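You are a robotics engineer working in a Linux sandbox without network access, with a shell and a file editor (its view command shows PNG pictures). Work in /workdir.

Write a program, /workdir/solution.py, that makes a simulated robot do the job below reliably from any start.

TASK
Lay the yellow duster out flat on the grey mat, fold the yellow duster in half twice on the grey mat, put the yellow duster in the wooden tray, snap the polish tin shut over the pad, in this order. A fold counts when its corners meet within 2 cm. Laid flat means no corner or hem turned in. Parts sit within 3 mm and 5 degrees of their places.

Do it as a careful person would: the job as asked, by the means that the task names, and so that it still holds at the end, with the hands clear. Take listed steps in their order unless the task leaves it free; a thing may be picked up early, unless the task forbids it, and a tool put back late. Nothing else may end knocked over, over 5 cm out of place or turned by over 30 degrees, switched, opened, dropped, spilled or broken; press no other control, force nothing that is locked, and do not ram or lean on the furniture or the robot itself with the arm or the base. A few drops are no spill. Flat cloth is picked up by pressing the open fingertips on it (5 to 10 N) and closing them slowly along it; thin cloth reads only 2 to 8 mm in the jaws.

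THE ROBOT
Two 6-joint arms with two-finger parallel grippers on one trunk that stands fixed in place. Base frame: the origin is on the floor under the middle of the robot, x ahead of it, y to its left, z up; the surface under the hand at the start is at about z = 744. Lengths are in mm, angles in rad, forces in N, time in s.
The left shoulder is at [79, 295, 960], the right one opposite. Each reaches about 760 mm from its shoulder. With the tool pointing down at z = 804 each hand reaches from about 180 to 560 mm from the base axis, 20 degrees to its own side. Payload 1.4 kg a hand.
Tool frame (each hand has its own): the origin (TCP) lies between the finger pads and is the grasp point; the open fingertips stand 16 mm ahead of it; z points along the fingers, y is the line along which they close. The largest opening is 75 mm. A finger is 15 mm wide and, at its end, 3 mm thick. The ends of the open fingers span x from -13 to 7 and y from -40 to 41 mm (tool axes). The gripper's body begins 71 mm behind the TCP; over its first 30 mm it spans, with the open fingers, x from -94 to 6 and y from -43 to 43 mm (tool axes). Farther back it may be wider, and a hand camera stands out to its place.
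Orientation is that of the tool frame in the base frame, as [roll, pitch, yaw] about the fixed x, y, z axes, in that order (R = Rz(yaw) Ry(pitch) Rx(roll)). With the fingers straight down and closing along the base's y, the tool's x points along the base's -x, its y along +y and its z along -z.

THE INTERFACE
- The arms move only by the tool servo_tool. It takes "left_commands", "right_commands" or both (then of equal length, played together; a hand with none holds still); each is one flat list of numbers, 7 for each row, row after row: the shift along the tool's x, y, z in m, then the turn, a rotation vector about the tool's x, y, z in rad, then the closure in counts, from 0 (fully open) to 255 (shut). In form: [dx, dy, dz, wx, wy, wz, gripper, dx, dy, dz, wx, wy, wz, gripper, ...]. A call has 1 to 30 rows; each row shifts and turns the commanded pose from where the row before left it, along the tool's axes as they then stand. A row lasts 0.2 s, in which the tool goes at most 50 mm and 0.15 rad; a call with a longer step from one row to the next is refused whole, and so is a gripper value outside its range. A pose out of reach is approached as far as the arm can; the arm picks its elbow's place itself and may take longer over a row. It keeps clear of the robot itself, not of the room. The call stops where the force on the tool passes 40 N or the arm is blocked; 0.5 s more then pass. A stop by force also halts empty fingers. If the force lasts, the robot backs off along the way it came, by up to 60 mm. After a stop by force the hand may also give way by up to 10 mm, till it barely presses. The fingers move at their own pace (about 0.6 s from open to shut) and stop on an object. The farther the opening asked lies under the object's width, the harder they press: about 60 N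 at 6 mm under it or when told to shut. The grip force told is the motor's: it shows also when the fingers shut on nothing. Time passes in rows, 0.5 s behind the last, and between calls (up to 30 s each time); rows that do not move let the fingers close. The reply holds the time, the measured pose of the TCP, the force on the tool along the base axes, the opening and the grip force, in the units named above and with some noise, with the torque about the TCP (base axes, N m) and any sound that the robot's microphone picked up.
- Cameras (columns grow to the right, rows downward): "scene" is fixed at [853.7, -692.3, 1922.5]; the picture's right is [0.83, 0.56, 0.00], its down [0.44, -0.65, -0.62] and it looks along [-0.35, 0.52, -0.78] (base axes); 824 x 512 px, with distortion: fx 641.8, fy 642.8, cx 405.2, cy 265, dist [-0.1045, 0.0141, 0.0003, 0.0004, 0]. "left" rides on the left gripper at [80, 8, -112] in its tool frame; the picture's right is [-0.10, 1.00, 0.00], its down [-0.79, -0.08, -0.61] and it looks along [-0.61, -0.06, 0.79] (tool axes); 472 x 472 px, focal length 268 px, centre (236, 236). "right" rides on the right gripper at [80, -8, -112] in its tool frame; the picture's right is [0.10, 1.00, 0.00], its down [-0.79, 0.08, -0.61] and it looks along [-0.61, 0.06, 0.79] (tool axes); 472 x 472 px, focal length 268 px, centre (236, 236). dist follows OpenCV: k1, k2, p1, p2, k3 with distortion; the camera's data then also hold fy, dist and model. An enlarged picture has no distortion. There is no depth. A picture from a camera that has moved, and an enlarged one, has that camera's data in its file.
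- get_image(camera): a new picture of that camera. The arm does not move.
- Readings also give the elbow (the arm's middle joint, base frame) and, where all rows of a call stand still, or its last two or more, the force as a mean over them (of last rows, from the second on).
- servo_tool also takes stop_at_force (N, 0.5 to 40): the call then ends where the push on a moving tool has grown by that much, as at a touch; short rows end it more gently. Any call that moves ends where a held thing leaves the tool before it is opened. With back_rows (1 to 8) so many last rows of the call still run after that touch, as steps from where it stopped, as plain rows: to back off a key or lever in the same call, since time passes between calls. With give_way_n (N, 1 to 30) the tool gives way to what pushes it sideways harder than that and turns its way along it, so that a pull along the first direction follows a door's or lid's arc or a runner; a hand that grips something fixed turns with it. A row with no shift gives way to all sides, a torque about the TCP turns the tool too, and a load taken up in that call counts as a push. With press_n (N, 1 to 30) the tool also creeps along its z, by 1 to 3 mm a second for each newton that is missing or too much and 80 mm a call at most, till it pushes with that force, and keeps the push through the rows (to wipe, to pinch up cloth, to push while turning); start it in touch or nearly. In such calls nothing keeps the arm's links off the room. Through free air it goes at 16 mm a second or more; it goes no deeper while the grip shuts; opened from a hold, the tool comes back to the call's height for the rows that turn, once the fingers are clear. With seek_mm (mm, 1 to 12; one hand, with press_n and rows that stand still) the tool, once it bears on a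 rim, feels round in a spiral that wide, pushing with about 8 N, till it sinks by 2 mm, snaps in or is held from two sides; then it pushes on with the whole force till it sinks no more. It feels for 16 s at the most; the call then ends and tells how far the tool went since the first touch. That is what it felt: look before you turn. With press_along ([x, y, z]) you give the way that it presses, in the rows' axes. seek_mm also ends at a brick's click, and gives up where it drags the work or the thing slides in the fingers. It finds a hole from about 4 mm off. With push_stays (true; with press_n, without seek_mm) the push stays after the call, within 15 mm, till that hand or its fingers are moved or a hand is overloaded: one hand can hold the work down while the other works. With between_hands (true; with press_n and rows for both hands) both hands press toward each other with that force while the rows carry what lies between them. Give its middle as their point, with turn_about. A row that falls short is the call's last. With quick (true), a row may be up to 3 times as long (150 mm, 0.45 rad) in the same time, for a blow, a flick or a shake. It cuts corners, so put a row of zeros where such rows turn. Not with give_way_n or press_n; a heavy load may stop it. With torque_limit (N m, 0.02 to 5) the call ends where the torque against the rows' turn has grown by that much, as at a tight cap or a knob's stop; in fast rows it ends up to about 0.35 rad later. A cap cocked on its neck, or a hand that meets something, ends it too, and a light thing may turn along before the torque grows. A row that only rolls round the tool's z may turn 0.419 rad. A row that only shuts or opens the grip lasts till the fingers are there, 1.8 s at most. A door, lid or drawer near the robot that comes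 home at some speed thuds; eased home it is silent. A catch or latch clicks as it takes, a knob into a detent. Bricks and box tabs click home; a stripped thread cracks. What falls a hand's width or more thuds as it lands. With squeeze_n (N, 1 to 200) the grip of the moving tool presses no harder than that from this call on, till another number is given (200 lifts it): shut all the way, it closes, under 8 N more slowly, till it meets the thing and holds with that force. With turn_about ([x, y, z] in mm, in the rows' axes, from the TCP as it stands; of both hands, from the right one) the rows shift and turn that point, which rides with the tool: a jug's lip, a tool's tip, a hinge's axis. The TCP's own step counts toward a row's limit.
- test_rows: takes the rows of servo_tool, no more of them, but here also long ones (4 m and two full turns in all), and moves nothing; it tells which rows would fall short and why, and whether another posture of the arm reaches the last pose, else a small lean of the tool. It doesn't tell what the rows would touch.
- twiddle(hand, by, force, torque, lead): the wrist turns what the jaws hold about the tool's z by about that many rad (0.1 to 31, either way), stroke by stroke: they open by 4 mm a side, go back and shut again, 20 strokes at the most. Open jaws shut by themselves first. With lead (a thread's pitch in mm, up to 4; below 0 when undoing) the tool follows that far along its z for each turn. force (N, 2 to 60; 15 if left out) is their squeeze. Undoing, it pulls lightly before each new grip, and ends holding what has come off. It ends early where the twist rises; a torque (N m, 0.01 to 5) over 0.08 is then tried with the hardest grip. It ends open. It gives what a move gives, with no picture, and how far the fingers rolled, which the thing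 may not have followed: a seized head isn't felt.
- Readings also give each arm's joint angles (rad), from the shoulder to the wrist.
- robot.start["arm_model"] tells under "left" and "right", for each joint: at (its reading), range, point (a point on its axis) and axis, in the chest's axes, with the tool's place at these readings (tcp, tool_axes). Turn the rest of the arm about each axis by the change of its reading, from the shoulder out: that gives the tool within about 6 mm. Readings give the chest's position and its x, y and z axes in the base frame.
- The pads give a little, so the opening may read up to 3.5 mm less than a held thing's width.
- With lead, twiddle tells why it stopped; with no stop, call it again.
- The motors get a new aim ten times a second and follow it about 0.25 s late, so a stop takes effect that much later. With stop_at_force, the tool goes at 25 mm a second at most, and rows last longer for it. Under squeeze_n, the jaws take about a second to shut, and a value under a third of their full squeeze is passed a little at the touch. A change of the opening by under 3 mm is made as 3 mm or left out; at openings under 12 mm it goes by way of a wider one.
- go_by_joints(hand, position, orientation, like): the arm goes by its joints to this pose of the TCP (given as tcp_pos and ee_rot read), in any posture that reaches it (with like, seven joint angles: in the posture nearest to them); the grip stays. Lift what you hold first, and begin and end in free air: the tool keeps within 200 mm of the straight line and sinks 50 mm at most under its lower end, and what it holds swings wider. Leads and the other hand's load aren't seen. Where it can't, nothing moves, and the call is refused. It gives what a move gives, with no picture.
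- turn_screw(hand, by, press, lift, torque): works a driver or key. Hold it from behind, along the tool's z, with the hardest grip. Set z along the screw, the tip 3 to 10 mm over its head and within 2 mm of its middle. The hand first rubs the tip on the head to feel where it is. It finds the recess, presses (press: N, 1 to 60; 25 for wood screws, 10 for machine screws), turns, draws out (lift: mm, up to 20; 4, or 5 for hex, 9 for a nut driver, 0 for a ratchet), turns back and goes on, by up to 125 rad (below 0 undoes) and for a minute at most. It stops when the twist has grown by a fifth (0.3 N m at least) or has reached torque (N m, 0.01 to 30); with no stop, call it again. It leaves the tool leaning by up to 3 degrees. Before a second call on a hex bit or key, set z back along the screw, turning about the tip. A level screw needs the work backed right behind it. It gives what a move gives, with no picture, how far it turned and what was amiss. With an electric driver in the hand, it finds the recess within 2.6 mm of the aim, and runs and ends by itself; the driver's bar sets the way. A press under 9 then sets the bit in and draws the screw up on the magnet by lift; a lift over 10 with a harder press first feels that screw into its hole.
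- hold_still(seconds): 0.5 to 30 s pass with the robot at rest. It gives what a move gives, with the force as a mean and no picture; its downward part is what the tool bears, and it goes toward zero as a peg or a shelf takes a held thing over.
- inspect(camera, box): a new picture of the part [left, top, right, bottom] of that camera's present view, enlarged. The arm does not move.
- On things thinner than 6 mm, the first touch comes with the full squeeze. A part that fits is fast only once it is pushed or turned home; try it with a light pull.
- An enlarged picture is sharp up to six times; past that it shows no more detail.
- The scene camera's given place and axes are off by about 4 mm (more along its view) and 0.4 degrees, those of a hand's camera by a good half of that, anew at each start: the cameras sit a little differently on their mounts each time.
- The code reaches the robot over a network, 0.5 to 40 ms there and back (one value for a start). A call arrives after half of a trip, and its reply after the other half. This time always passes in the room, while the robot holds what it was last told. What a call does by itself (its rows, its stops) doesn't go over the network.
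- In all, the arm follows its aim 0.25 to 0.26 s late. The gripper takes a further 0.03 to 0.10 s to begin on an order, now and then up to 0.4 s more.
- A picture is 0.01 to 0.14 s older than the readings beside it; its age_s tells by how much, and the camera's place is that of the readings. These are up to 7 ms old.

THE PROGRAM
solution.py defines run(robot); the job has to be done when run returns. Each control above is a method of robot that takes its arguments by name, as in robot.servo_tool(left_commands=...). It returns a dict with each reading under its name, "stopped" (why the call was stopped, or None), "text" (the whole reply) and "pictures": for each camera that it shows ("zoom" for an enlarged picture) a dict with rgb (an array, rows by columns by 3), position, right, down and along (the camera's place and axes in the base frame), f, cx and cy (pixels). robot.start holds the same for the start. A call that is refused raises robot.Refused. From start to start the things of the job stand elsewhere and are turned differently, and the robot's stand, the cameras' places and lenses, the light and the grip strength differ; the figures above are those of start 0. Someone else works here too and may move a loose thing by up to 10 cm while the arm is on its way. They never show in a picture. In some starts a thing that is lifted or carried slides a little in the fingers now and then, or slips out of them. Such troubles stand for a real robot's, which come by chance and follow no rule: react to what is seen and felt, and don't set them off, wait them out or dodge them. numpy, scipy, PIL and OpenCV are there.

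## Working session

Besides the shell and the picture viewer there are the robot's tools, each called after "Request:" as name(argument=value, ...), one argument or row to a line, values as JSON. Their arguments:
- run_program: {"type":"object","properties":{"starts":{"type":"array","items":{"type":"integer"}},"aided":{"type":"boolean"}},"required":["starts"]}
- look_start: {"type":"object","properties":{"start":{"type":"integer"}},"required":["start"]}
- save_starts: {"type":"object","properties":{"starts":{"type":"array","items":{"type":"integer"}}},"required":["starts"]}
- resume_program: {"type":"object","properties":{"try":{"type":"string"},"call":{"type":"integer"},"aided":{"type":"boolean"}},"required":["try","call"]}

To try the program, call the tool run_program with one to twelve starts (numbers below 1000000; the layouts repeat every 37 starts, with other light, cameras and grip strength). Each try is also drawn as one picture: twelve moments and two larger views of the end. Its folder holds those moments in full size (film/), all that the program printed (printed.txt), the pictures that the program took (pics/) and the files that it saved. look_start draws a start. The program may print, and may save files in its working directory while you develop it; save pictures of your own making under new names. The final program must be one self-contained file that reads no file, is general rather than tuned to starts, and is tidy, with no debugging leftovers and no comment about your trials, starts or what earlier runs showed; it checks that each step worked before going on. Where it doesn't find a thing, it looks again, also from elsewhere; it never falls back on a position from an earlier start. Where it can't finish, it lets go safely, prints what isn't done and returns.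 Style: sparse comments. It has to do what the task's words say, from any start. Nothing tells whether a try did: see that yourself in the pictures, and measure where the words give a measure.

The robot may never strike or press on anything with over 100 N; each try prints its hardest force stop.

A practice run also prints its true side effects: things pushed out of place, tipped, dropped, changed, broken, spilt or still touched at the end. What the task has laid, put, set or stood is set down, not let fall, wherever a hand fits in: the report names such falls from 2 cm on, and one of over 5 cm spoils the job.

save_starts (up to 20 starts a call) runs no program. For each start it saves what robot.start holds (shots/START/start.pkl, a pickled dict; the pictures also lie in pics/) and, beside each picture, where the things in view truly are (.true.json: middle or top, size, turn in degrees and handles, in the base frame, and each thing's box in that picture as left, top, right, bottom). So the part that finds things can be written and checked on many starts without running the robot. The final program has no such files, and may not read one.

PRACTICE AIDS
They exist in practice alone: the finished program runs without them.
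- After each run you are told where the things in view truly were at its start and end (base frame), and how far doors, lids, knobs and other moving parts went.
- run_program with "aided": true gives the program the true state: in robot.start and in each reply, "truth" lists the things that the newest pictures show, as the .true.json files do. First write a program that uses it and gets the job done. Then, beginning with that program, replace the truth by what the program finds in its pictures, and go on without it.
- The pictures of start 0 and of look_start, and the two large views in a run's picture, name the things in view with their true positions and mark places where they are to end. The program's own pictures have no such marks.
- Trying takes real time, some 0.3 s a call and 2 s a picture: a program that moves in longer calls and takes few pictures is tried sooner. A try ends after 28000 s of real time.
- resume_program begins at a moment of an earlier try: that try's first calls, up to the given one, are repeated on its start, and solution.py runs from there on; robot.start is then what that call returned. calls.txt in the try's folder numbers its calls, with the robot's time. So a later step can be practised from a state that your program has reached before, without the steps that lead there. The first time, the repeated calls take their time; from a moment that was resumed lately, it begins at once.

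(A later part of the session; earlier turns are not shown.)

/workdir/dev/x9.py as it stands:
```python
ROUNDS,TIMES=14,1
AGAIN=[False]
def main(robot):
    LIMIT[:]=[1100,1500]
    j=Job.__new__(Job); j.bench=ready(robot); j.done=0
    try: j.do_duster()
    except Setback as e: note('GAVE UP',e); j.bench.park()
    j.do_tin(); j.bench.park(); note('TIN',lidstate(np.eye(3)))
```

View /workdir/view/a.jpg

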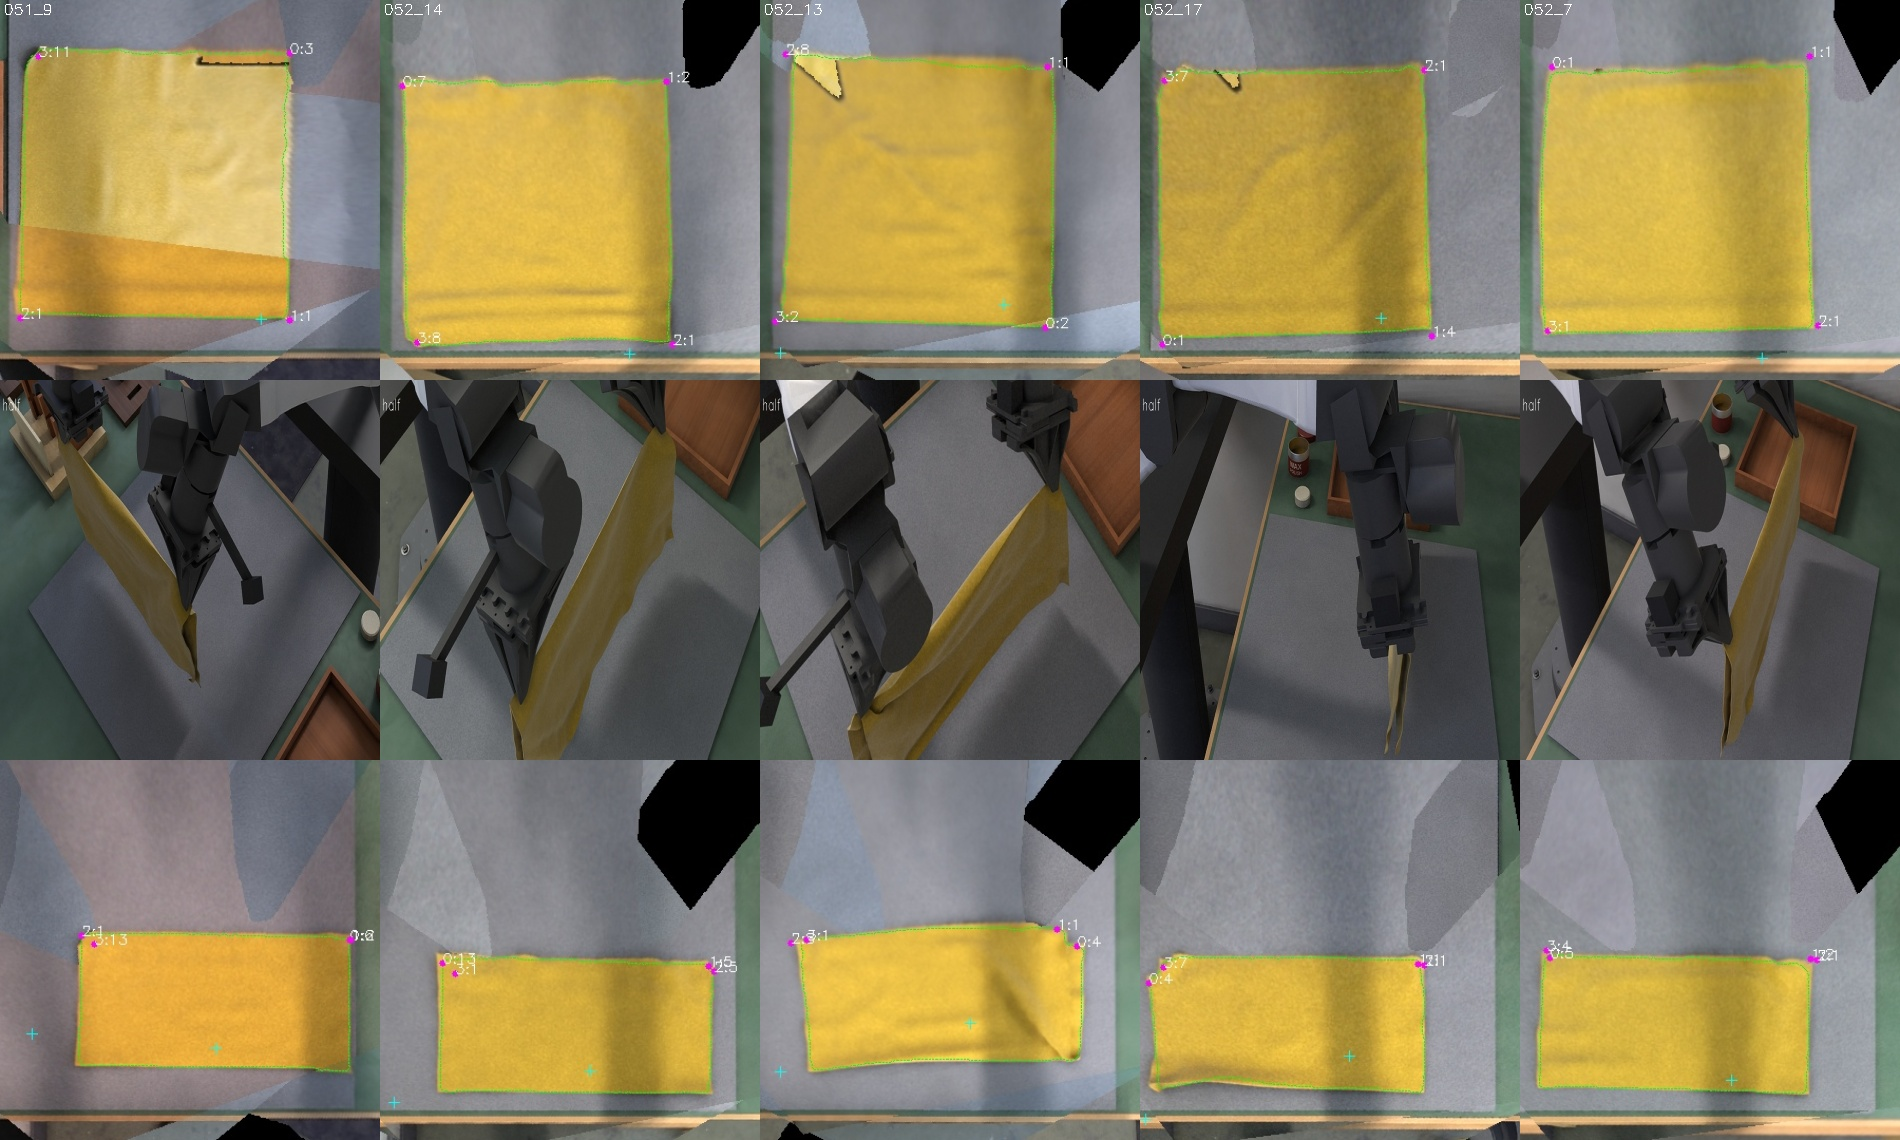

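```bash
cd /workdir && wc -l src/*.py dev/debug.py dev/x9.py && cat src/00_geometry.py src/10_camera.py src/20_rig.py
```

```text
   153 src/00_geometry.py
   198 src/10_camera.py
   194 src/20_rig.py
   165 src/30_outline.py
   108 src/40_bench.py
   261 src/50_hands.py
   511 src/60_duster.py
   230 src/70_tin.py
    58 src/80_run.py
   132 dev/debug.py
     8 dev/x9.py
  2018 total
"""Lay out, fold and stow the duster, then snap the polish tin shut over its pad.

Lengths are in mm. A pose is (tip, R): the point between the fingertips and the tool's axes.
"""
import contextlib
import itertools

import cv2
import numpy as np
from scipy.ndimage import gaussian_filter1d, map_coordinates
from scipy.optimize import least_squares
from scipy.spatial.transform import Rotation

LEFT, RIGHT = HANDS = ('left', 'right')
SCENE = 'scene'
TABLE_Z, MAT_Z = 740.0, 744.0
MAT_HALF = np.array([240.0, 250.0])
SIDE = 348.0
ARM_BASE = {LEFT: np.array([60.0, 300.0, 960.0]), RIGHT: np.array([60.0, -300.0, 960.0])}
TIP = np.array([0.0, 0.0, 16.0])
UP = np.array([0.0, 0.0, 1.0])
FULL_GAP = 75.0


class Setback(Exception):
    """A step did not work; it may be tried again."""


# ---------------------------------------------------------------- geometry

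def vec(*values):
    return np.array(values, float)


def at(point, z):
    return vec(point[0], point[1], z)


def norm(v):
    return float(np.linalg.norm(v))


def unit(v):
    return v / (norm(v) + 1e-9)


def heading(v):
    return float(np.arctan2(v[1], v[0]))


def toward(angle):
    return vec(np.cos(angle), np.sin(angle))


def across(v):
    return vec(-v[1], v[0])


def wrap(angle, period=2 * np.pi):
    return (angle + period / 2) % period - period / 2


def turn(rotvec):
    return cv2.Rodrigues(np.asarray(rotvec, float))[0]


def turn_between(R0, R1):
    return Rotation.from_matrix(R0.T @ R1).as_rotvec()


def tool(azimuth, tilt=0.0):
    """Fingers down, leaning toward the azimuth and closing across it."""
    return turn([0, 0, azimuth]) @ turn([0, np.pi - tilt, 0])


def bearing(hand, point):
    return heading(point[:2] - ARM_BASE[hand][:2])


def attitude(hand, tip, R):
    """R as a lean (a level rotation vector) and an azimuth within half a turn of the arm's bearing."""
    lean = unit(np.cross(-UP, R[:, 2])) * np.arccos(np.clip(-R[2, 2], -1, 1))
    ahead = bearing(hand, tip)
    return vec(lean[0], lean[1], ahead + wrap(heading(-turn(-lean) @ R[:, 0]) - ahead))


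def from_attitude(angles):
    return turn(at(angles, 0)) @ tool(angles[2])


def posture(hand, tip, R):
    """A point on each joint's axis, the axes, and the margin to the arm's limits."""
    upper, fore, link = 264.0, 252.2, 74.0
    wrist = tip - R @ (TIP + [44, 0, 166.3])
    swing = bearing(hand, wrist)
    plane = turn([0, 0, swing])
    out, hinge = plane[:, 0], plane[:, 1]
    M = plane.T @ R
    pitch = np.arctan2(M[0, 2], M[2, 2]) % (2 * np.pi)
    yaw, roll = np.arcsin(np.clip(-M[1, 2], -1, 1)), np.arctan2(M[1, 0], M[1, 1])
    shoulder = ARM_BASE[hand] + 20 * out
    knuckle = wrist - link * (np.sin(pitch) * out + np.cos(pitch) * UP)
    span = knuckle - shoulder
    bend = np.arccos(np.clip((span @ span - upper ** 2 - fore ** 2) / (2 * upper * fore), -1, 1))
    lift = np.arctan2(span @ out, span[2]) - np.arctan2(fore * np.sin(bend), upper + fore * np.cos(bend))
    elbow = shoulder + upper * (np.sin(lift) * out + np.cos(lift) * UP)
    bend += 0.2402
    margin = min((upper + fore - 4 - norm(span)) / 200, 2.06 - lift, lift + 1.536, 3.054 - bend,
                 1.536 - abs(pitch - lift - bend), 1.536 - abs(yaw), 2.06 - abs(roll), 1.45 - abs(swing),
                 (norm((wrist - shoulder)[:2]) - 70) / 100)
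    points = [ARM_BASE[hand], shoulder, elbow, knuckle, wrist, wrist]
    axes = [UP, hinge, hinge, hinge, np.cos(pitch) * out - np.sin(pitch) * UP, R[:, 2]]
    return points, axes, margin


def balls(hand, tip, R):
    """Centres and radii of balls that hold the hand and the forearm."""
    _, _, elbow, knuckle, wrist, _ = posture(hand, tip, R)[0]
    parts = np.array([(-5, 0, -35, 32), (-44, 0, -120, 68), (65, 0, -130, 42), (-44, 0, -180, 52)], float)
    arm = [knuckle + share * (elbow - knuckle) for share in (0, 0.25, 0.5, 0.75, 1)]
    return np.vstack([tip + parts[:, :3] @ R.T, arm]), np.r_[parts[:, 3], [52] * len(arm)]


def clearance(poses):
    """The room between the two arms."""
    (left, left_radii), (right, right_radii) = (balls(hand, *poses[hand][:2]) for hand in HANDS)
    return (np.linalg.norm(left[:, None] - right, axis=2) - left_radii[:, None] - right_radii).min()


def with_offsets(hand, tip, R, offsets):
    """The pose that results from turning each joint by its offset."""
    points, axes, _ = posture(hand, tip, R)
    for point, axis, offset in reversed(list(zip(points, axes, offsets))):
        step = turn(axis * offset)
        tip, R = point + step @ (tip - point), step @ R
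    return tip, R


class Frame:
    """A place and a turn on the table."""

    def __init__(self, origin, yaw):
        self.origin, self.yaw = np.array(origin[:2], float), float(yaw)
        self.x = toward(yaw)
        self.y = across(self.x)

    def world(self, local):
        return self.origin + np.asarray(local, float) @ np.array([self.x, self.y])

    def local(self, world):
        return (np.asarray(world, float)[..., :2] - self.origin) @ np.array([self.x, self.y]).T


# ---------------------------------------------------------------- pictures

class View:
    """A picture with its camera."""

    def __init__(self, picture):
        self.rgb = picture['rgb']
        self.position = np.array(picture['position'], float)
        self.axes = np.array([picture['right'], picture['down'], picture['along']], float)
        self.focal = vec(picture['f'], picture.get('fy', picture['f']))
        self.centre = vec(picture['cx'], picture['cy']) - 0.5
        self.dist = list(picture.get('dist', (0, 0)))[:2]
        self.hidden = np.zeros(self.rgb.shape[:2], bool)
        logs = np.log(cv2.GaussianBlur(self.rgb.astype(np.float32), (0, 0), 0.8) + 4)
        self.red, self.blue, self.light = logs[..., 0] - logs[..., 1], logs[..., 2] - logs[..., 1], logs[..., 1]

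    def moved(self, rotation, pivot, shift):
        other = object.__new__(View)
        other.__dict__.update(self.__dict__)
        other.position = pivot + rotation @ (self.position - pivot) + shift
        other.axes = self.axes @ rotation.T
        return other

    def stretch(self, flat):
        r2 = np.minimum((flat ** 2).sum(-1, keepdims=True), 2)
        return 1 + self.dist[0] * r2 + self.dist[1] * r2 ** 2

    def project(self, points):
        local = (np.asarray(points, float) - self.position) @ self.axes.T
        flat = local[..., :2] / np.maximum(local[..., 2:], 1)
        return flat * self.stretch(flat) * self.focal + self.centre

    def rays(self, pixels):
        seen = flat = (np.asarray(pixels, float) - self.centre) / self.focal
        for _ in range(4):
            flat = seen / self.stretch(flat)
        return flat @ self.axes[:2] + self.axes[2]

    def ground(self, pixels, z):
        rays = self.rays(pixels)
        return (self.position + rays * (z - self.position[2]) / rays[..., 2:])[..., :2]

    def sample(self, image, points):
        """The image's values where a grid of points appears; nan outside the picture."""
        pixels = np.clip(self.project(points), -9, 9999).astype(np.float32)
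        return cv2.remap(image.astype(np.float32), pixels, None, cv2.INTER_LINEAR, borderValue=np.nan)

    def hide(self, points, margin):
        """Marks the convex body with these corners as standing in the way."""
        depth = (points - self.position) @ self.axes[2] - 10
        front, back = points[depth > 0], points[depth <= 0]
        if len(front):
            share = depth[depth > 0][:, None] / (depth[depth > 0][:, None] - depth[depth <= 0])
            cut = front[:, None] + share[..., None] * (back - front[:, None])
            hull = cv2.convexHull(np.round(self.project(np.vstack([front, *cut]))).astype(np.int32))
            body = np.zeros(self.hidden.shape, np.uint8)
            cv2.fillConvexPoly(body, hull, 1)
            self.hidden |= grown(body, margin)

    def yellow(self):
        return (self.blue < -0.33) & (self.red < -0.55 * self.blue) & (self.red > -0.02)

    def green(self):
        return (self.red < -0.11) & (self.blue < -0.03)

    def grey(self):
        return (abs(self.red) < 0.13) & (self.blue > -0.06) & (self.blue < 0.25)

    def wooden(self):
        return (self.red > 0.22) & (self.red > -0.65 * self.blue) & (self.red < -2 * self.blue)

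    def crimson(self):
        return (self.red > 0.3) & (self.red > -2 * self.blue)

    def shine(self):
        """How much lighter each place is than the table top."""
        green = self.green()
        return self.light - np.median(self.light[green] if green.any() else self.light)

    def cream(self, least=0.4):
        return (self.red > -0.08) & (self.red < 0.22) & (self.blue > -0.33) & (self.blue < -0.01) & (self.shine() > least)

    def inside_tin(self):
        return self.yellow() | self.cream() | (self.shine() < -0.8) & ~self.green() & ~self.crimson()


def disc(radius):
    return cv2.getStructuringElement(cv2.MORPH_ELLIPSE, (2 * int(radius) + 1,) * 2)


def grown(mask, radius):
    return cv2.dilate(mask.astype(np.uint8), disc(radius)) > 0


def shrunk(mask, radius):
    return cv2.erode(mask.astype(np.uint8), disc(radius)) > 0


def largest(mask):
    count, labels, stats, _ = cv2.connectedComponentsWithStats(mask.astype(np.uint8))
    return labels == 1 + np.argmax(stats[1:, cv2.CC_STAT_AREA]) if count > 1 else mask


class Grid:
    """A square top view of the table; columns run along the frame's x, rows along its y."""

    def __init__(self, frame, half, cell):
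        self.frame, self.cell = frame, cell
        self.ticks = np.arange(-half, half + cell / 2, cell)
        self.points = frame.world(np.dstack(np.meshgrid(self.ticks, self.ticks)))

    def level(self, z):
        return np.dstack([self.points, np.full(self.points.shape[:2], z)])

    def place(self, cells):
        return self.frame.world(self.ticks[0] + self.cell * np.asarray(cells, float))


def box_mean(image, half, cell):
    return cv2.blur(image, tuple(2 * int(round(h / cell)) + 1 for h in half), borderType=cv2.BORDER_CONSTANT)


def rough_mat(view):
    """The grey rectangle that the green table top surrounds."""
    cell, ring = 6, 36
    green = grown(shrunk(view.green(), 3), 3)
    table = np.zeros(green.shape, np.uint8)
    if green.any():
        cv2.fillConvexPoly(table, cv2.convexHull(cv2.findNonZero(green.astype(np.uint8))), 1)
    grey = (view.grey() | view.yellow()) & (table > 0)
    share = np.prod(MAT_HALF) / np.prod(MAT_HALF + ring)
    best = (-np.inf, None)
    for yaw in np.radians(np.arange(-60, 31, 3)):
        grid = Grid(Frame((480, -100), yaw), 700, cell)
        is_green, is_grey = (np.nan_to_num(view.sample(m, grid.level(MAT_Z))) for m in (green, grey))
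        inside = box_mean(is_green, MAT_HALF, cell)
        around = (box_mean(is_green, MAT_HALF + ring, cell) - share * inside) / (1 - share)
        score = around - 3 * inside + 2 * box_mean(is_grey, MAT_HALF, cell)
        row, column = np.unravel_index(np.argmax(score), score.shape)
        if score[row, column] > best[0]:
            best = (score[row, column], Frame(grid.place((column, row)), yaw))
    return best[1]


def mat_rim(mat, eye):
    """Points along the mat's outline as it appears from the eye, and their outward directions."""
    points, normals = [], []
    for axis, sign in itertools.product((0, 1), (-1, 1)):
        normal = sign * (mat.x, mat.y)[axis]
        middle = mat.origin + normal * MAT_HALF[axis]
        z = TABLE_Z if (eye[:2] - middle) @ normal > 0 else MAT_Z
        for step in np.linspace(-1, 1, 39) * (MAT_HALF[1 - axis] - 8):
            points.append(at(middle + step * across(normal), z))
            normals.append(at(normal, 0))
    return np.array(points), np.array(normals)


def match_rim(view, mat, reach):
    """Seeks the step from grey to green within reach (px) of the mat's expected outline."""
    points, normals = mat_rim(mat, view.position)
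    pixels = view.project(points)
    along = view.project(points + np.cross(UP, normals)) - pixels
    out = along[:, ::-1] * [1, -1] / (np.linalg.norm(along, axis=1, keepdims=True) + 1e-9)
    out *= np.sign(((view.project(points + normals) - pixels) * out).sum(1))[:, None]
    steps = np.arange(-reach - 3, reach + 3.1, 0.5)
    probes = pixels[:, None] + out[:, None] * steps[:, None]

    def read(image, outside=np.nan):
        return map_coordinates(image.astype(np.float32), [probes[..., 1], probes[..., 0]], order=1, cval=outside)

    tint, light = read(view.red + view.blue), read(view.light)
    fits = (read(view.grey() & ~view.hidden)[:, :-12] > 0.5) & (read(view.green())[:, 12:] > 0.5)
    fits &= light[:, :-12] > light[:, 12:] - 0.1
    drop = np.where(fits, (tint[:, :-4] - tint[:, 4:])[:, 4:-4], 0)
    peak = drop.max(1, keepdims=True)
    weight = np.clip(drop - 0.6 * peak, 0, None) * (abs(np.arange(drop.shape[1]) - drop.argmax(1)[:, None]) < 5)
    shift = (weight * steps[6:-6]).sum(1) / (weight.sum(1) + 1e-9)
    good = (peak[:, 0] > 0.1) & ((points - view.position) @ view.axes[2] > 30)
    return good, (pixels + out * shift[:, None])[good], out[good]


def fit_to_rim(model, spread, reaches, noise):
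    """Finds the parameters at which each (view, mat) of model(parameters) shows the rim where it is expected."""
    guess = np.zeros(len(spread))
    for reach in reaches:
        matches = [match_rim(view, mat, reach) for view, mat in model(guess * spread)]
        scale = max(reach / 6, noise)

        def misfit(x):
            errors = np.concatenate([((view.project(mat_rim(mat, view.position)[0][good]) - pixels) * out).sum(1)
                                     for (view, mat), (good, pixels, out) in zip(model(x * spread), matches)])
            return np.r_[np.sign(errors) * np.sqrt(np.log1p((errors / scale) ** 2)) / 2, x]

        result = least_squares(misfit, guess, max_nfev=15)
        guess = result.x
    return guess * spread, int((abs(result.fun[:-len(spread)]) < 0.5).sum())


# ---------------------------------------------------------------- the robot

def box(xs, ys, zs):
    return np.array(list(itertools.product(xs, ys, zs)), float)


def closure(gap):
    return 255 * (1 - gap / FULL_GAP)


SHUT, OPEN = 255.0, 0.0
TRUNK_PLATE = box((-30, 175), (-410, 410), (805, 860))
HAND_BODY = box((-100, 10), (-66, 66), (-62, -200))
PALM = box((-94, 6), (-43, 43), (-71,))
HAND_CAMERA = box((0, 105), (-32, 32), (-92, -150))
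FINGER = np.vstack([box((-14, 8), (-1, 5), (18,)), box((-50, 8), (-1, 28), (-62,))])
EYE = vec(80, 0, -112)
WALLS = vec(450, 664)


class Rig:
    """The robot, with its readings corrected by what the cameras showed."""

    def __init__(self, robot):
        self.robot, self.state = robot, robot.start
        self.errors = {hand: np.zeros(15) for hand in HANDS}
        self.scene_error, self.mat = np.zeros(6), None
        self.scene = View(robot.start['pictures'].get(SCENE) or self.picture(SCENE))
        self.grip = {hand: SHUT if self.state[hand + '_grasp_force'] > 5 else closure(self.gap(hand))
                     for hand in HANDS}

    def gap(self, hand):
        return float(np.clip(self.state[hand + '_finger_gap'], 0, FULL_GAP))

    def force(self, hand):
        return np.array(self.state[hand + '_contact_force'], float)

    def torque(self, hand):
        return np.array(self.state[hand + '_torque'], float)

    def reading(self, hand):
        R = Rotation.from_euler('xyz', self.state[hand + '_ee_rot']).as_matrix()
        return self.state[hand + '_tcp_pos'] + R @ TIP, R

    def pose(self, hand):
        tip, R = with_offsets(hand, *self.reading(hand), self.errors[hand][:6])
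        return tip + self.errors[hand][6:9], R

    def tip(self, hand):
        return self.pose(hand)[0]

    def as_read(self, hand, tip, R):
        return with_offsets(hand, tip - self.errors[hand][6:9], R, -self.errors[hand][:6])

    def reaches(self, hand, tip, R, margin=0.05):
        parts = tip + (np.vstack([EYE, PALM]) - TIP) @ R.T
        if ((parts[:, 0] < [208] + [186] * len(PALM)) & (parts[:, 2] < 895)).any() or posture(hand, tip, R)[2] < 0:
            return False
        return posture(hand, *self.as_read(hand, tip, R))[2] > margin

    def fits(self, hand, tip, R, margin=0.05, leeway=0):
        """Whether the arm reaches the pose and keeps off the walls behind the table and at its left."""
        parts = tip + (np.vstack([HAND_BODY, HAND_CAMERA]) - TIP) @ R.T
        farthest = np.vstack([self.mat.local(parts), self.mat.local(posture(hand, tip, R)[0][3]) + 62])
        return (farthest < WALLS + leeway).all() and self.reaches(hand, tip, R, margin)

    def leaned(self, hand, tip, R, margin=0.05):
        """R, leaned away from the shoulder as far as it takes to reach the tip."""
        axis = at(-across(toward(bearing(hand, tip))), 0)
        for angle in np.arange(0, 1.7, 0.025):
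            if self.reaches(hand, tip, turn(axis * angle) @ R, margin):
                return turn(axis * angle) @ R
        return R

    def course(self, goals, step, rows, pace):
        """For each hand the (tip, R, grip) that lead through its goals in short steps."""
        paths = {hand: [(*self.pose(hand), self.grip[hand])] for hand in goals}
        for stage in range(max(map(len, goals.values()))):
            legs, count = {}, rows
            for hand, path in paths.items():
                goal = goals[hand][stage] if stage < len(goals[hand]) else (None, None, None)
                tip, R, grip = (old if new is None else new for old, new in zip(path[-1], goal))
                moves = goal[0] is not None or goal[1] is not None
                start = attitude(hand, *path[-1][:2])
                spin = attitude(hand, tip, self.leaned(hand, tip, R) if moves else R) - start
                legs[hand] = (path[-1][0], start, path[-1][2], tip - path[-1][0], spin, grip - path[-1][2], moves)
                count = max(count, int(np.ceil(max(norm(tip - path[-1][0]) / step, norm(spin) / 0.13) / pace)))
            for hand, (tip, start, grip, shift, spin, squeeze, moves) in legs.items():
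                for share in np.arange(1, count + 1) / count:
                    there, turned = tip + shift * share, from_attitude(start + spin * share)
                    paths[hand].append((there, self.leaned(hand, there, turned, 0.02) if moves else turned,
                                        grip + squeeze * share))
        return paths

    def move(self, goals, step=42, rows=1, rest=0, **options):
        """Takes each hand through its (tip, R, grip) goals; None keeps a part as it is."""
        goals = {hand: goal if isinstance(goal, list) else [goal] for hand, goal in goals.items()}
        pace = 3 if options.get('quick') else 1
        paths = self.course(goals, step, rows, pace)
        for hand, path in paths.items():
            if min(posture(hand, tip, R)[2] for tip, R, _ in path) < -0.2:
                raise Setback(f'the way is out of the {hand} arm\'s reach')
        read = [[(*self.as_read(hand, tip, R), grip) for tip, R, grip in path] for hand, path in paths.items()]
        commands = []
        for before, after in itertools.pairwise(zip(*read)):
            legs = [(R0, tip1 - R1 @ TIP - tip0 + R0 @ TIP, turn_between(R0, R1), np.clip(grip, 0, 255))
                    for (tip0, R0, _), (tip1, R1, grip) in zip(before, after)]
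            size = max(max(norm(shift) / 49, norm(spin) / 0.148) for _, shift, spin, _ in legs)
            parts = max(1, int(np.ceil(size / pace)))
            for part in range(parts):
                commands.append([[*(shift @ R @ turn(spin * part / parts) / parts / 1000), *(spin / parts), grip]
                                 for R, shift, spin, grip in legs])
        commands += [[[0] * 6 + row[6:] for row in commands[-1]]] * rest
        for first in range(0, len(commands), 30):
            batch = np.round(commands[first:first + 30], 6)
            self.state = self.robot.servo_tool(
                **{hand + '_commands': batch[:, i].ravel().tolist() for i, hand in enumerate(goals)}, **options)
            self.grip.update(zip(goals, batch[-1, :, 6]))
            if self.state['stopped']:
                break
        return self.state['stopped']

    def go(self, goals, **options):
        """A move through free air; it has to arrive."""
        goals = {hand: goal if isinstance(goal, list) else [goal] for hand, goal in goals.items()}
        ends = {hand: goal[-1][0] for hand, goal in goals.items() if goal[-1][0] is not None}
        for _ in range(3):
            stopped = self.move(goals, **options)
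            if not stopped and all(norm(self.tip(hand) - end) < 30 for hand, end in ends.items()):
                return
            goals = {hand: self.remaining(hand, goal) for hand, goal in goals.items()}
        raise Setback('the arm was stopped on its way')

    def remaining(self, hand, goal):
        placed = [i for i, (tip, _, _) in enumerate(goal) if tip is not None]
        return goal[min(placed, key=lambda i: norm(goal[i][0] - self.tip(hand)), default=0):]

    def settle(self, goals, within=1.5):
        for _ in range(3):
            if all(norm(self.tip(hand) - goal[0]) < within for hand, goal in goals.items()):
                break
            self.move(goals)

    def picture(self, camera, window=None):
        if window is None:
            return self.robot.get_image(camera=camera)['pictures'][camera]
        return self.robot.inspect(camera=camera, box=[int(v) for v in window])['pictures']['zoom']

    def corrected(self, view, hand, reading, errors):
        tip, R = with_offsets(hand, *reading, errors[:6])
        view = view.moved(turn(reading[1] @ errors[9:12]), view.position, reading[1] @ errors[12:])
        return view.moved(R @ reading[1].T, reading[0], tip + errors[6:9] - reading[0])

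    def look(self, camera, window=None):
        view = View(self.picture(camera, window))
        if camera == SCENE:
            view = view.moved(turn(self.scene_error[:3]), view.position, self.scene_error[3:])
        else:
            view = self.corrected(view, camera, self.reading(camera), self.errors[camera])
        return self.masked(view, camera)

    def masked(self, view, camera):
        """Marks where the robot itself stands in the picture."""
        scale = view.focal[0] / 268
        view.hide(TRUNK_PLATE, 4 * scale)
        for hand in HANDS:
            tip, R = self.pose(hand)
            parts = [(FINGER + [0, self.gap(hand) / 2, 0]) * [1, side, 1] for side in (-1, 1)] + [HAND_BODY]
            for part in parts + [HAND_CAMERA] * (hand != camera):
                view.hide(tip + (part - TIP) @ R.T, scale * (7 if hand == camera else 2))
            if hand != camera:
                cube = box(*[(-50, 50)] * 3)
                for ends in itertools.pairwise(posture(hand, tip, R)[0][:5]):
                    view.hide(np.vstack([end + cube for end in ends]), 1)
        return view

    def zoom_on(self, points):
        """The scene camera's picture of these points."""
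        pixels = self.scene.project(points)
        size = self.scene.rgb.shape[1::-1]
        low, high = np.clip(pixels.min(0), 0, np.subtract(size, 60)), np.clip(pixels.max(0), 60, size)
        return self.look(SCENE, [*low, *np.maximum(high, low + 60)])

    def viewpoint(self, hand, target, height, azimuth):
        """A pose from which the hand's camera, about this high above the target, sees it clear of the fingers."""
        options = itertools.product(np.arange(-0.2, 0.9, 0.05), (0.25, 0.15, 0.05), (1, 0.9, 0.8, 0.7))
        for tilt, ahead, scale in sorted(options, key=lambda o: abs(o[0] + 0.1) - 2 * o[1] - 2 * o[2]):
            R, sight = tool(azimuth, tilt), tool(azimuth, tilt + ahead)[:, 2]
            tip = target + sight * scale * height / sight[2] - R @ (EYE - TIP)
            if self.fits(hand, tip, R, 0.08):
                return tip, R
        raise Setback('the arm cannot look there')
```

```bash
cd /workdir && cat src/30_outline.py src/40_bench.py
```

```text
# ---------------------------------------------------------------- outlines

def filled(mask):
    contours, _ = cv2.findContours(mask.astype(np.uint8), cv2.RETR_EXTERNAL, cv2.CHAIN_APPROX_NONE)
    return cv2.drawContours(np.zeros(mask.shape, np.uint8), contours, -1, 1, cv2.FILLED) > 0


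def fit_line(points):
    middle = points.mean(0)
    direction = np.linalg.svd(points - middle, full_matrices=False)[2][0]
    return middle, direction * np.sign(direction @ (points[-1] - points[0]))


def crossing(first, second):
    return first[0] + first[1] * ((second[0] - first[0]) @ across(second[1])) / (first[1] @ across(second[1]) + 1e-9)


def straight_run(points, slack=6):
    """The chord from the first point as far as the points keep to a straight line."""
    for end in range(10, len(points), 3):
        if abs((points[:end] - points[0]) @ across(unit(points[end] - points[0]))).max() > slack:
            return points[end - 3] - points[0]
    return points[-1] - points[0]


class Tip:
    """A place on the rim; its quality tells how much it looks like one of the duster's corners."""

    def __init__(self, outline, index):
        sides = [outline.rim[(index + way * np.arange(200)) % len(outline.rim)] for way in (1, -1)]
        lines = [fit_line(side[5:26]) for side in sides]
        self.point = outline.rim[index]
        self.angle = (heading(lines[1][1]) - heading(lines[0][1])) % (2 * np.pi)
        self.inward = toward(heading(lines[0][1]) + self.angle / 2)
        self.hems = [straight_run(side) for side in sides]
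        self.blunt = norm(crossing(*lines) - self.point)
        if self.blunt < 9 and abs(self.angle - np.pi / 2) < 0.45:
            self.point = crossing(*lines)
        square = np.exp(-((self.angle - np.pi / 2) / 0.35) ** 2 - (max(self.blunt - 4, 0) / 7) ** 2)
        straight = np.mean([min(norm(hem) / 120, 1) for hem in self.hems])
        self.quality = max(square * (0.4 + 0.6 * straight), float(np.interp(self.angle, (1.1, 2.6), (0.45, 0))))

    def link(self, other):
        """How likely the other tip is the next corner along one of this one's hems."""
        chord = other.point - self.point
        fits = max(np.exp(-(wrap(heading(hem) - heading(chord)) / 0.22) ** 2) * min(norm(hem) / norm(chord), 1) ** 0.5
                   for hem in self.hems)
        return self.quality * fits * np.interp(norm(chord), (120, 320, 375, 410), (0, 1, 1, 0))


class Outline:
    """Where a thing lies: of its colour in some view and of another in none."""

    CELL = 2

    def __init__(self, frame, views, colour=View.yellow, z=MAT_Z + 2, thinnest=1):
        self.grid, self.views = Grid(frame, 560, self.CELL), views
        level = self.grid.level(z)
        seen, bare = np.zeros((2, *level.shape[:2]), bool)
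        for view in views:
            thing = filled(colour(view))
            seen |= view.sample(thing, level) > 0.5
            bare |= view.sample(~thing & ~view.hidden, level) > 0.5
        self.mask = filled(largest(grown(shrunk(seen & ~bare, thinnest), thinnest)))
        self.area = self.mask.sum() * self.CELL ** 2
        if self.area < 2500:
            raise Setback('it is not in sight')
        contour = max(cv2.findContours(self.mask.astype(np.uint8), cv2.RETR_EXTERNAL, cv2.CHAIN_APPROX_NONE)[0],
                      key=len)[:, 0]
        self.rim, self.sure = self.traced(contour, grown(bare, 3)[contour[:, 1], contour[:, 0]])
        self.points = self.grid.points[self.mask]
        self.centre = self.points.mean(0)

    def traced(self, contour, sure):
        """The rim anticlockwise in steps of one cell, and where it borders on bare table."""
        rim = gaussian_filter1d(self.grid.place(contour), 1.2, axis=0, mode='wrap')
        if cv2.contourArea(rim.astype(np.float32), True) < 0:
            rim, sure = rim[::-1], sure[::-1]
        way = np.r_[0, np.cumsum(np.linalg.norm(np.diff(rim, axis=0), axis=1))]
        steps = np.arange(0, way[-1], self.CELL)
        return np.c_[np.interp(steps, way, rim[:, 0]), np.interp(steps, way, rim[:, 1])], np.interp(steps, way, sure) > 0.5

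    def strayed(self, other):
        """How far most of the rim lies from the other outline's."""
        rim = self.rim[self.sure] if self.sure.any() else self.rim
        return np.median(np.linalg.norm(rim[::4, None] - other.rim, axis=2).min(1))

    def distance(self, point):
        return np.linalg.norm(self.rim - point, axis=1).min()

    def corner(self, guess, inward, reach=20):
        """The corner near the guess whose edges face against these two directions."""
        along = np.roll(self.rim, -3, 0) - np.roll(self.rim, 3, 0)
        facing = np.c_[-along[:, 1], along[:, 0]] @ inward.T / (np.linalg.norm(along, axis=1, keepdims=True) + 1e-9)
        for _ in range(2):
            local = (self.rim - guess) @ inward.T
            on_edge = self.sure[:, None] & (facing > 0.85) & (abs(local) < reach) & (abs(local[:, ::-1] - 28) < 24)
            guess = guess + [np.median(local[on, k]) if on.sum() > 4 else 0 for k, on in enumerate(on_edge.T)] @ inward
            reach = 12
        return guess

    def right_end(self, yaw, depth):
        """The near and far corner at the right end of a strip that lies about square with the yaw, and its frame."""
        best = (-1, None, None)
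        for frame in (Frame((0, 0), yaw + swing) for swing in np.arange(-0.36, 0.37, 0.02)):
            x, y = frame.local(self.rim[self.sure]).T
            x, y = x[y < y.min() + 100], y[y < y.min() + 100]
            end = np.median(y[y < y.min() + 12])
            near, far = np.percentile(x, (8, 92))
            near, far = (near, near + depth) if near < np.median(x) - depth / 2 and far - near < depth - 15 else (far - depth, far)
            support = (np.minimum.reduce([abs(x - near), abs(x - far), abs(y - end)]) < 3).sum()
            if support > best[0]:
                best = (support, frame, frame.world([(near, end), (far, end)]))
        _, frame, guesses = best
        return [self.corner(guess, np.array([way * frame.x, frame.y])) for guess, way in zip(guesses, (1, -1))], frame

    def tips(self):
        """The places where the rim sticks out, and plain places between them."""
        ahead, behind = (np.roll(self.rim, shift, 0) - self.rim for shift in (-18, 18))
        angles = (np.arctan2(behind[:, 1], behind[:, 0]) - np.arctan2(ahead[:, 1], ahead[:, 0])) % (2 * np.pi)
        free, found = self.sure & (angles < 3.4), []
        for index in np.argsort(angles):
            if free[index]:
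                found.append(Tip(self, index))
                free[np.arange(index - 20, index + 21) % len(free)] = False
        return found


class Rectangle:
    """The four straight edges that fit an outline; the corners run anticlockwise from the near left one."""

    def __init__(self, outline, frame):
        rim = outline.rim
        corners = cv2.boxPoints(cv2.minAreaRect(rim.astype(np.float32))).astype(float)
        angles = [(heading(corner - corners.mean(0)) - frame.yaw - np.pi / 2) % (2 * np.pi) for corner in corners]
        corners = corners[np.argsort(angles)]
        for slack in (30, 12, 6):
            lines = []
            for start, end in zip(corners, np.roll(corners, -1, 0)):
                along, off = ((rim - start) @ np.c_[unit(end - start), across(unit(end - start))]).T
                near = (abs(along / norm(end - start) - 0.5) < 0.42) & (abs(off) < slack) & outline.sure
                lines.append(fit_line(rim[near]) if near.sum() > 10 else (start, unit(end - start)))
            corners = np.array([crossing(lines[i - 1], lines[i]) for i in range(4)])
        self.corners, self.centre = corners, corners.mean(0)
        self.edges = np.roll(corners, -1, 0) - corners
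        self.lengths = np.linalg.norm(self.edges, axis=1)
        self.width, self.depth = self.lengths[0::2].mean(), self.lengths[1::2].mean()
        self.yaw = heading(self.edges[1] - self.edges[3])
        border = np.vstack([corner + np.outer(np.linspace(0, 1, 60), edge) for corner, edge in zip(corners, self.edges)])
        apart = np.linalg.norm(border[:, None] - rim, axis=2)
        self.dent = max(apart.min(0)[outline.sure].max(initial=0), apart.min(1)[outline.sure[apart.argmin(1)]].max(initial=0))

    def misfit(self, first, second):
        """How far the edges are from having these two lengths in turn."""
        return min(abs(self.lengths - sides).max() for sides in ([first, second] * 2, [second, first] * 2))

    def inward(self, corner):
        """The directions of the two edges that leave a corner."""
        return np.array([unit(self.edges[corner]), across(unit(self.edges[corner]))])

    def middle(self, edge):
        """An edge's middle and the direction along it."""
        return self.corners[edge] + self.edges[edge] / 2, unit(self.edges[edge])


# ---------------------------------------------------------------- the workplace

ARM_SPREAD = vec(*[0.03] * 6, *[6] * 3, *[0.004] * 3, *[2] * 3)
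PARKED = {LEFT: (vec(330, 330, 1040), tool(0, 0.2), OPEN), RIGHT: (vec(330, -330, 1040), tool(0, 0.2), OPEN)}
STAY = (None, None, None)


class Bench:
    """The robot at the table, and where the mat lies."""

    def __init__(self, robot):
        self.rig = Rig(robot)
        self.mat = self.work = None
        self.usual = {}

    def find_mat(self):
        rig = self.rig
        for attempt in range(3):
            view = rig.masked(View(rig.picture(SCENE)), SCENE)
            rough = rough_mat(view)

            def model(x):
                return [(view.moved(turn(x[:3]), view.position, x[3:6]), Frame(rough.origin + x[6:8], rough.yaw + x[8]))]

            fit, support = fit_to_rim(model, vec(*[0.005] * 3, *[4] * 3, 30, 30, 0.1), (14, 6, 3), 0.5)
            if support >= 25:
                rig.scene_error, self.mat = fit[:6], model(fit)[0][1]
                rig.mat, self.work = self.mat, Frame((0, 0), self.mat.yaw)
                return
            rig.go({hand: (tip + [-70, 0, 60 * attempt], R, grip) for hand, (tip, R, grip) in PARKED.items()})
        raise Setback('the grey mat is not in sight')

    def calibrate(self):
        """Learns how each arm's readings are off, from several views of the mat's edges."""
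        rig = self.rig
        tours = {LEFT: [(170, 200, 300, 0.4), (-20, 250, 240, -0.3), (60, 330, 380, 0.2), (100, 150, 400, -0.3)],
                 RIGHT: [(170, -190, 300, -0.3), (-80, -220, 240, 0.4), (130, 130, 330, 0.0), (60, -150, 420, 0.2)]}
        seen = {hand: [] for hand in HANDS}
        for stops in zip(*tours.values()):
            goals = {}
            for hand, (x, y, height, swing) in zip(tours, stops):
                target = at(self.mat.world((x, y)), MAT_Z)
                goals[hand] = (*rig.viewpoint(hand, target, height, bearing(hand, target) + swing), OPEN)
            rig.move(goals, rest=1)
            for hand in HANDS:
                seen[hand].append((rig.masked(View(rig.picture(hand)), hand), rig.reading(hand)))
        for hand in HANDS:
            def model(x):
                return [(rig.corrected(view, hand, reading, x), self.mat) for view, reading in seen[hand]]

            errors, support = fit_to_rim(model, ARM_SPREAD, (36, 16, 6, 3), 0.7)
            note('calibrated', hand, np.degrees(errors[:6]), errors[6:9], np.degrees(errors[9:12]), errors[12:], support)
            if support < 80:
                raise Setback("the mat's edges are not in sight")
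            rig.errors[hand] = self.usual[hand] = errors

    def sighted(self, hand):
        """The hand's view; the mat's edges in it tell how the arm is off in this posture."""
        rig = self.rig
        view, reading = View(rig.picture(hand)), rig.reading(hand)
        view.hidden = rig.masked(rig.corrected(view, hand, reading, rig.errors[hand]), hand).hidden

        def errors(change):
            return self.usual[hand] + np.r_[change, np.zeros(6)]

        change, support = fit_to_rim(lambda x: [(rig.corrected(view, hand, reading, errors(x)), self.mat)],
                                     vec(*[0.008] * 6, *[2] * 3), (12, 4), 0.7)
        rig.errors[hand] = self.usual[hand] #dev
        before = rig.pose(hand) #dev
        rig.errors[hand] = errors(change * (support >= 20))
        note('  sighted', hand, support, rig.tip(hand) - before[0], 57.3 * before[1] @ turn_between(before[1], rig.pose(hand)[1]))
        return rig.corrected(view, hand, reading, rig.errors[hand])

    def on_mat(self, points, margin=0):
        return (abs(self.mat.local(points)) < MAT_HALF - margin).all()

    def clears(self, tip, R):
        """Whether the hand keeps off the mat and off what stands beside it."""
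        parts = tip + (np.vstack([PALM, box((-100, 10), (-66, 66), (-101, -200)), HAND_CAMERA]) - TIP) @ R.T
        side = self.mat.local(parts)[:, 1]
        return (parts[:, 2] - MAT_Z > np.select([side > MAT_HALF[1] + 15, side < -MAT_HALF[1] - 55], [36, 155], 12)).all()

    def overlook(self, hand, point, height=420):
        target = at(point, MAT_Z)
        return (*self.rig.viewpoint(hand, target, height, bearing(hand, target) / 2), OPEN)

    def scene_view(self, xs=(-300, 300), ys=(-290, 520)):
        return self.rig.zoom_on([at(self.mat.world(corner), MAT_Z) for corner in itertools.product(xs, ys)])

    def press(self, hand, goal=STAY, rows=5, force=8, **options):
        """Presses straight down while the rows run."""
        down = [round(float(v), 3) for v in -UP @ self.rig.pose(hand)[1]]
        return self.rig.move({hand: goal}, rows=rows, press_n=force, press_along=down, **options)

    def touch(self, hand, force=8):
        """Sinks until the fingertips bear on something, and tells at what height."""
        for _ in range(4):
            before = self.rig.tip(hand)[2]
            self.press(hand, force=force)
            if self.rig.force(hand)[2] > force / 2 or abs(self.rig.tip(hand)[2] - before) < 1:
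                break
        return self.rig.tip(hand)[2]

    def park(self, hands=HANDS):
        rig = self.rig
        rig.go({hand: [(at(rig.tip(hand), max(rig.tip(hand)[2], 900)), None, None), PARKED[hand]] for hand in hands})
```

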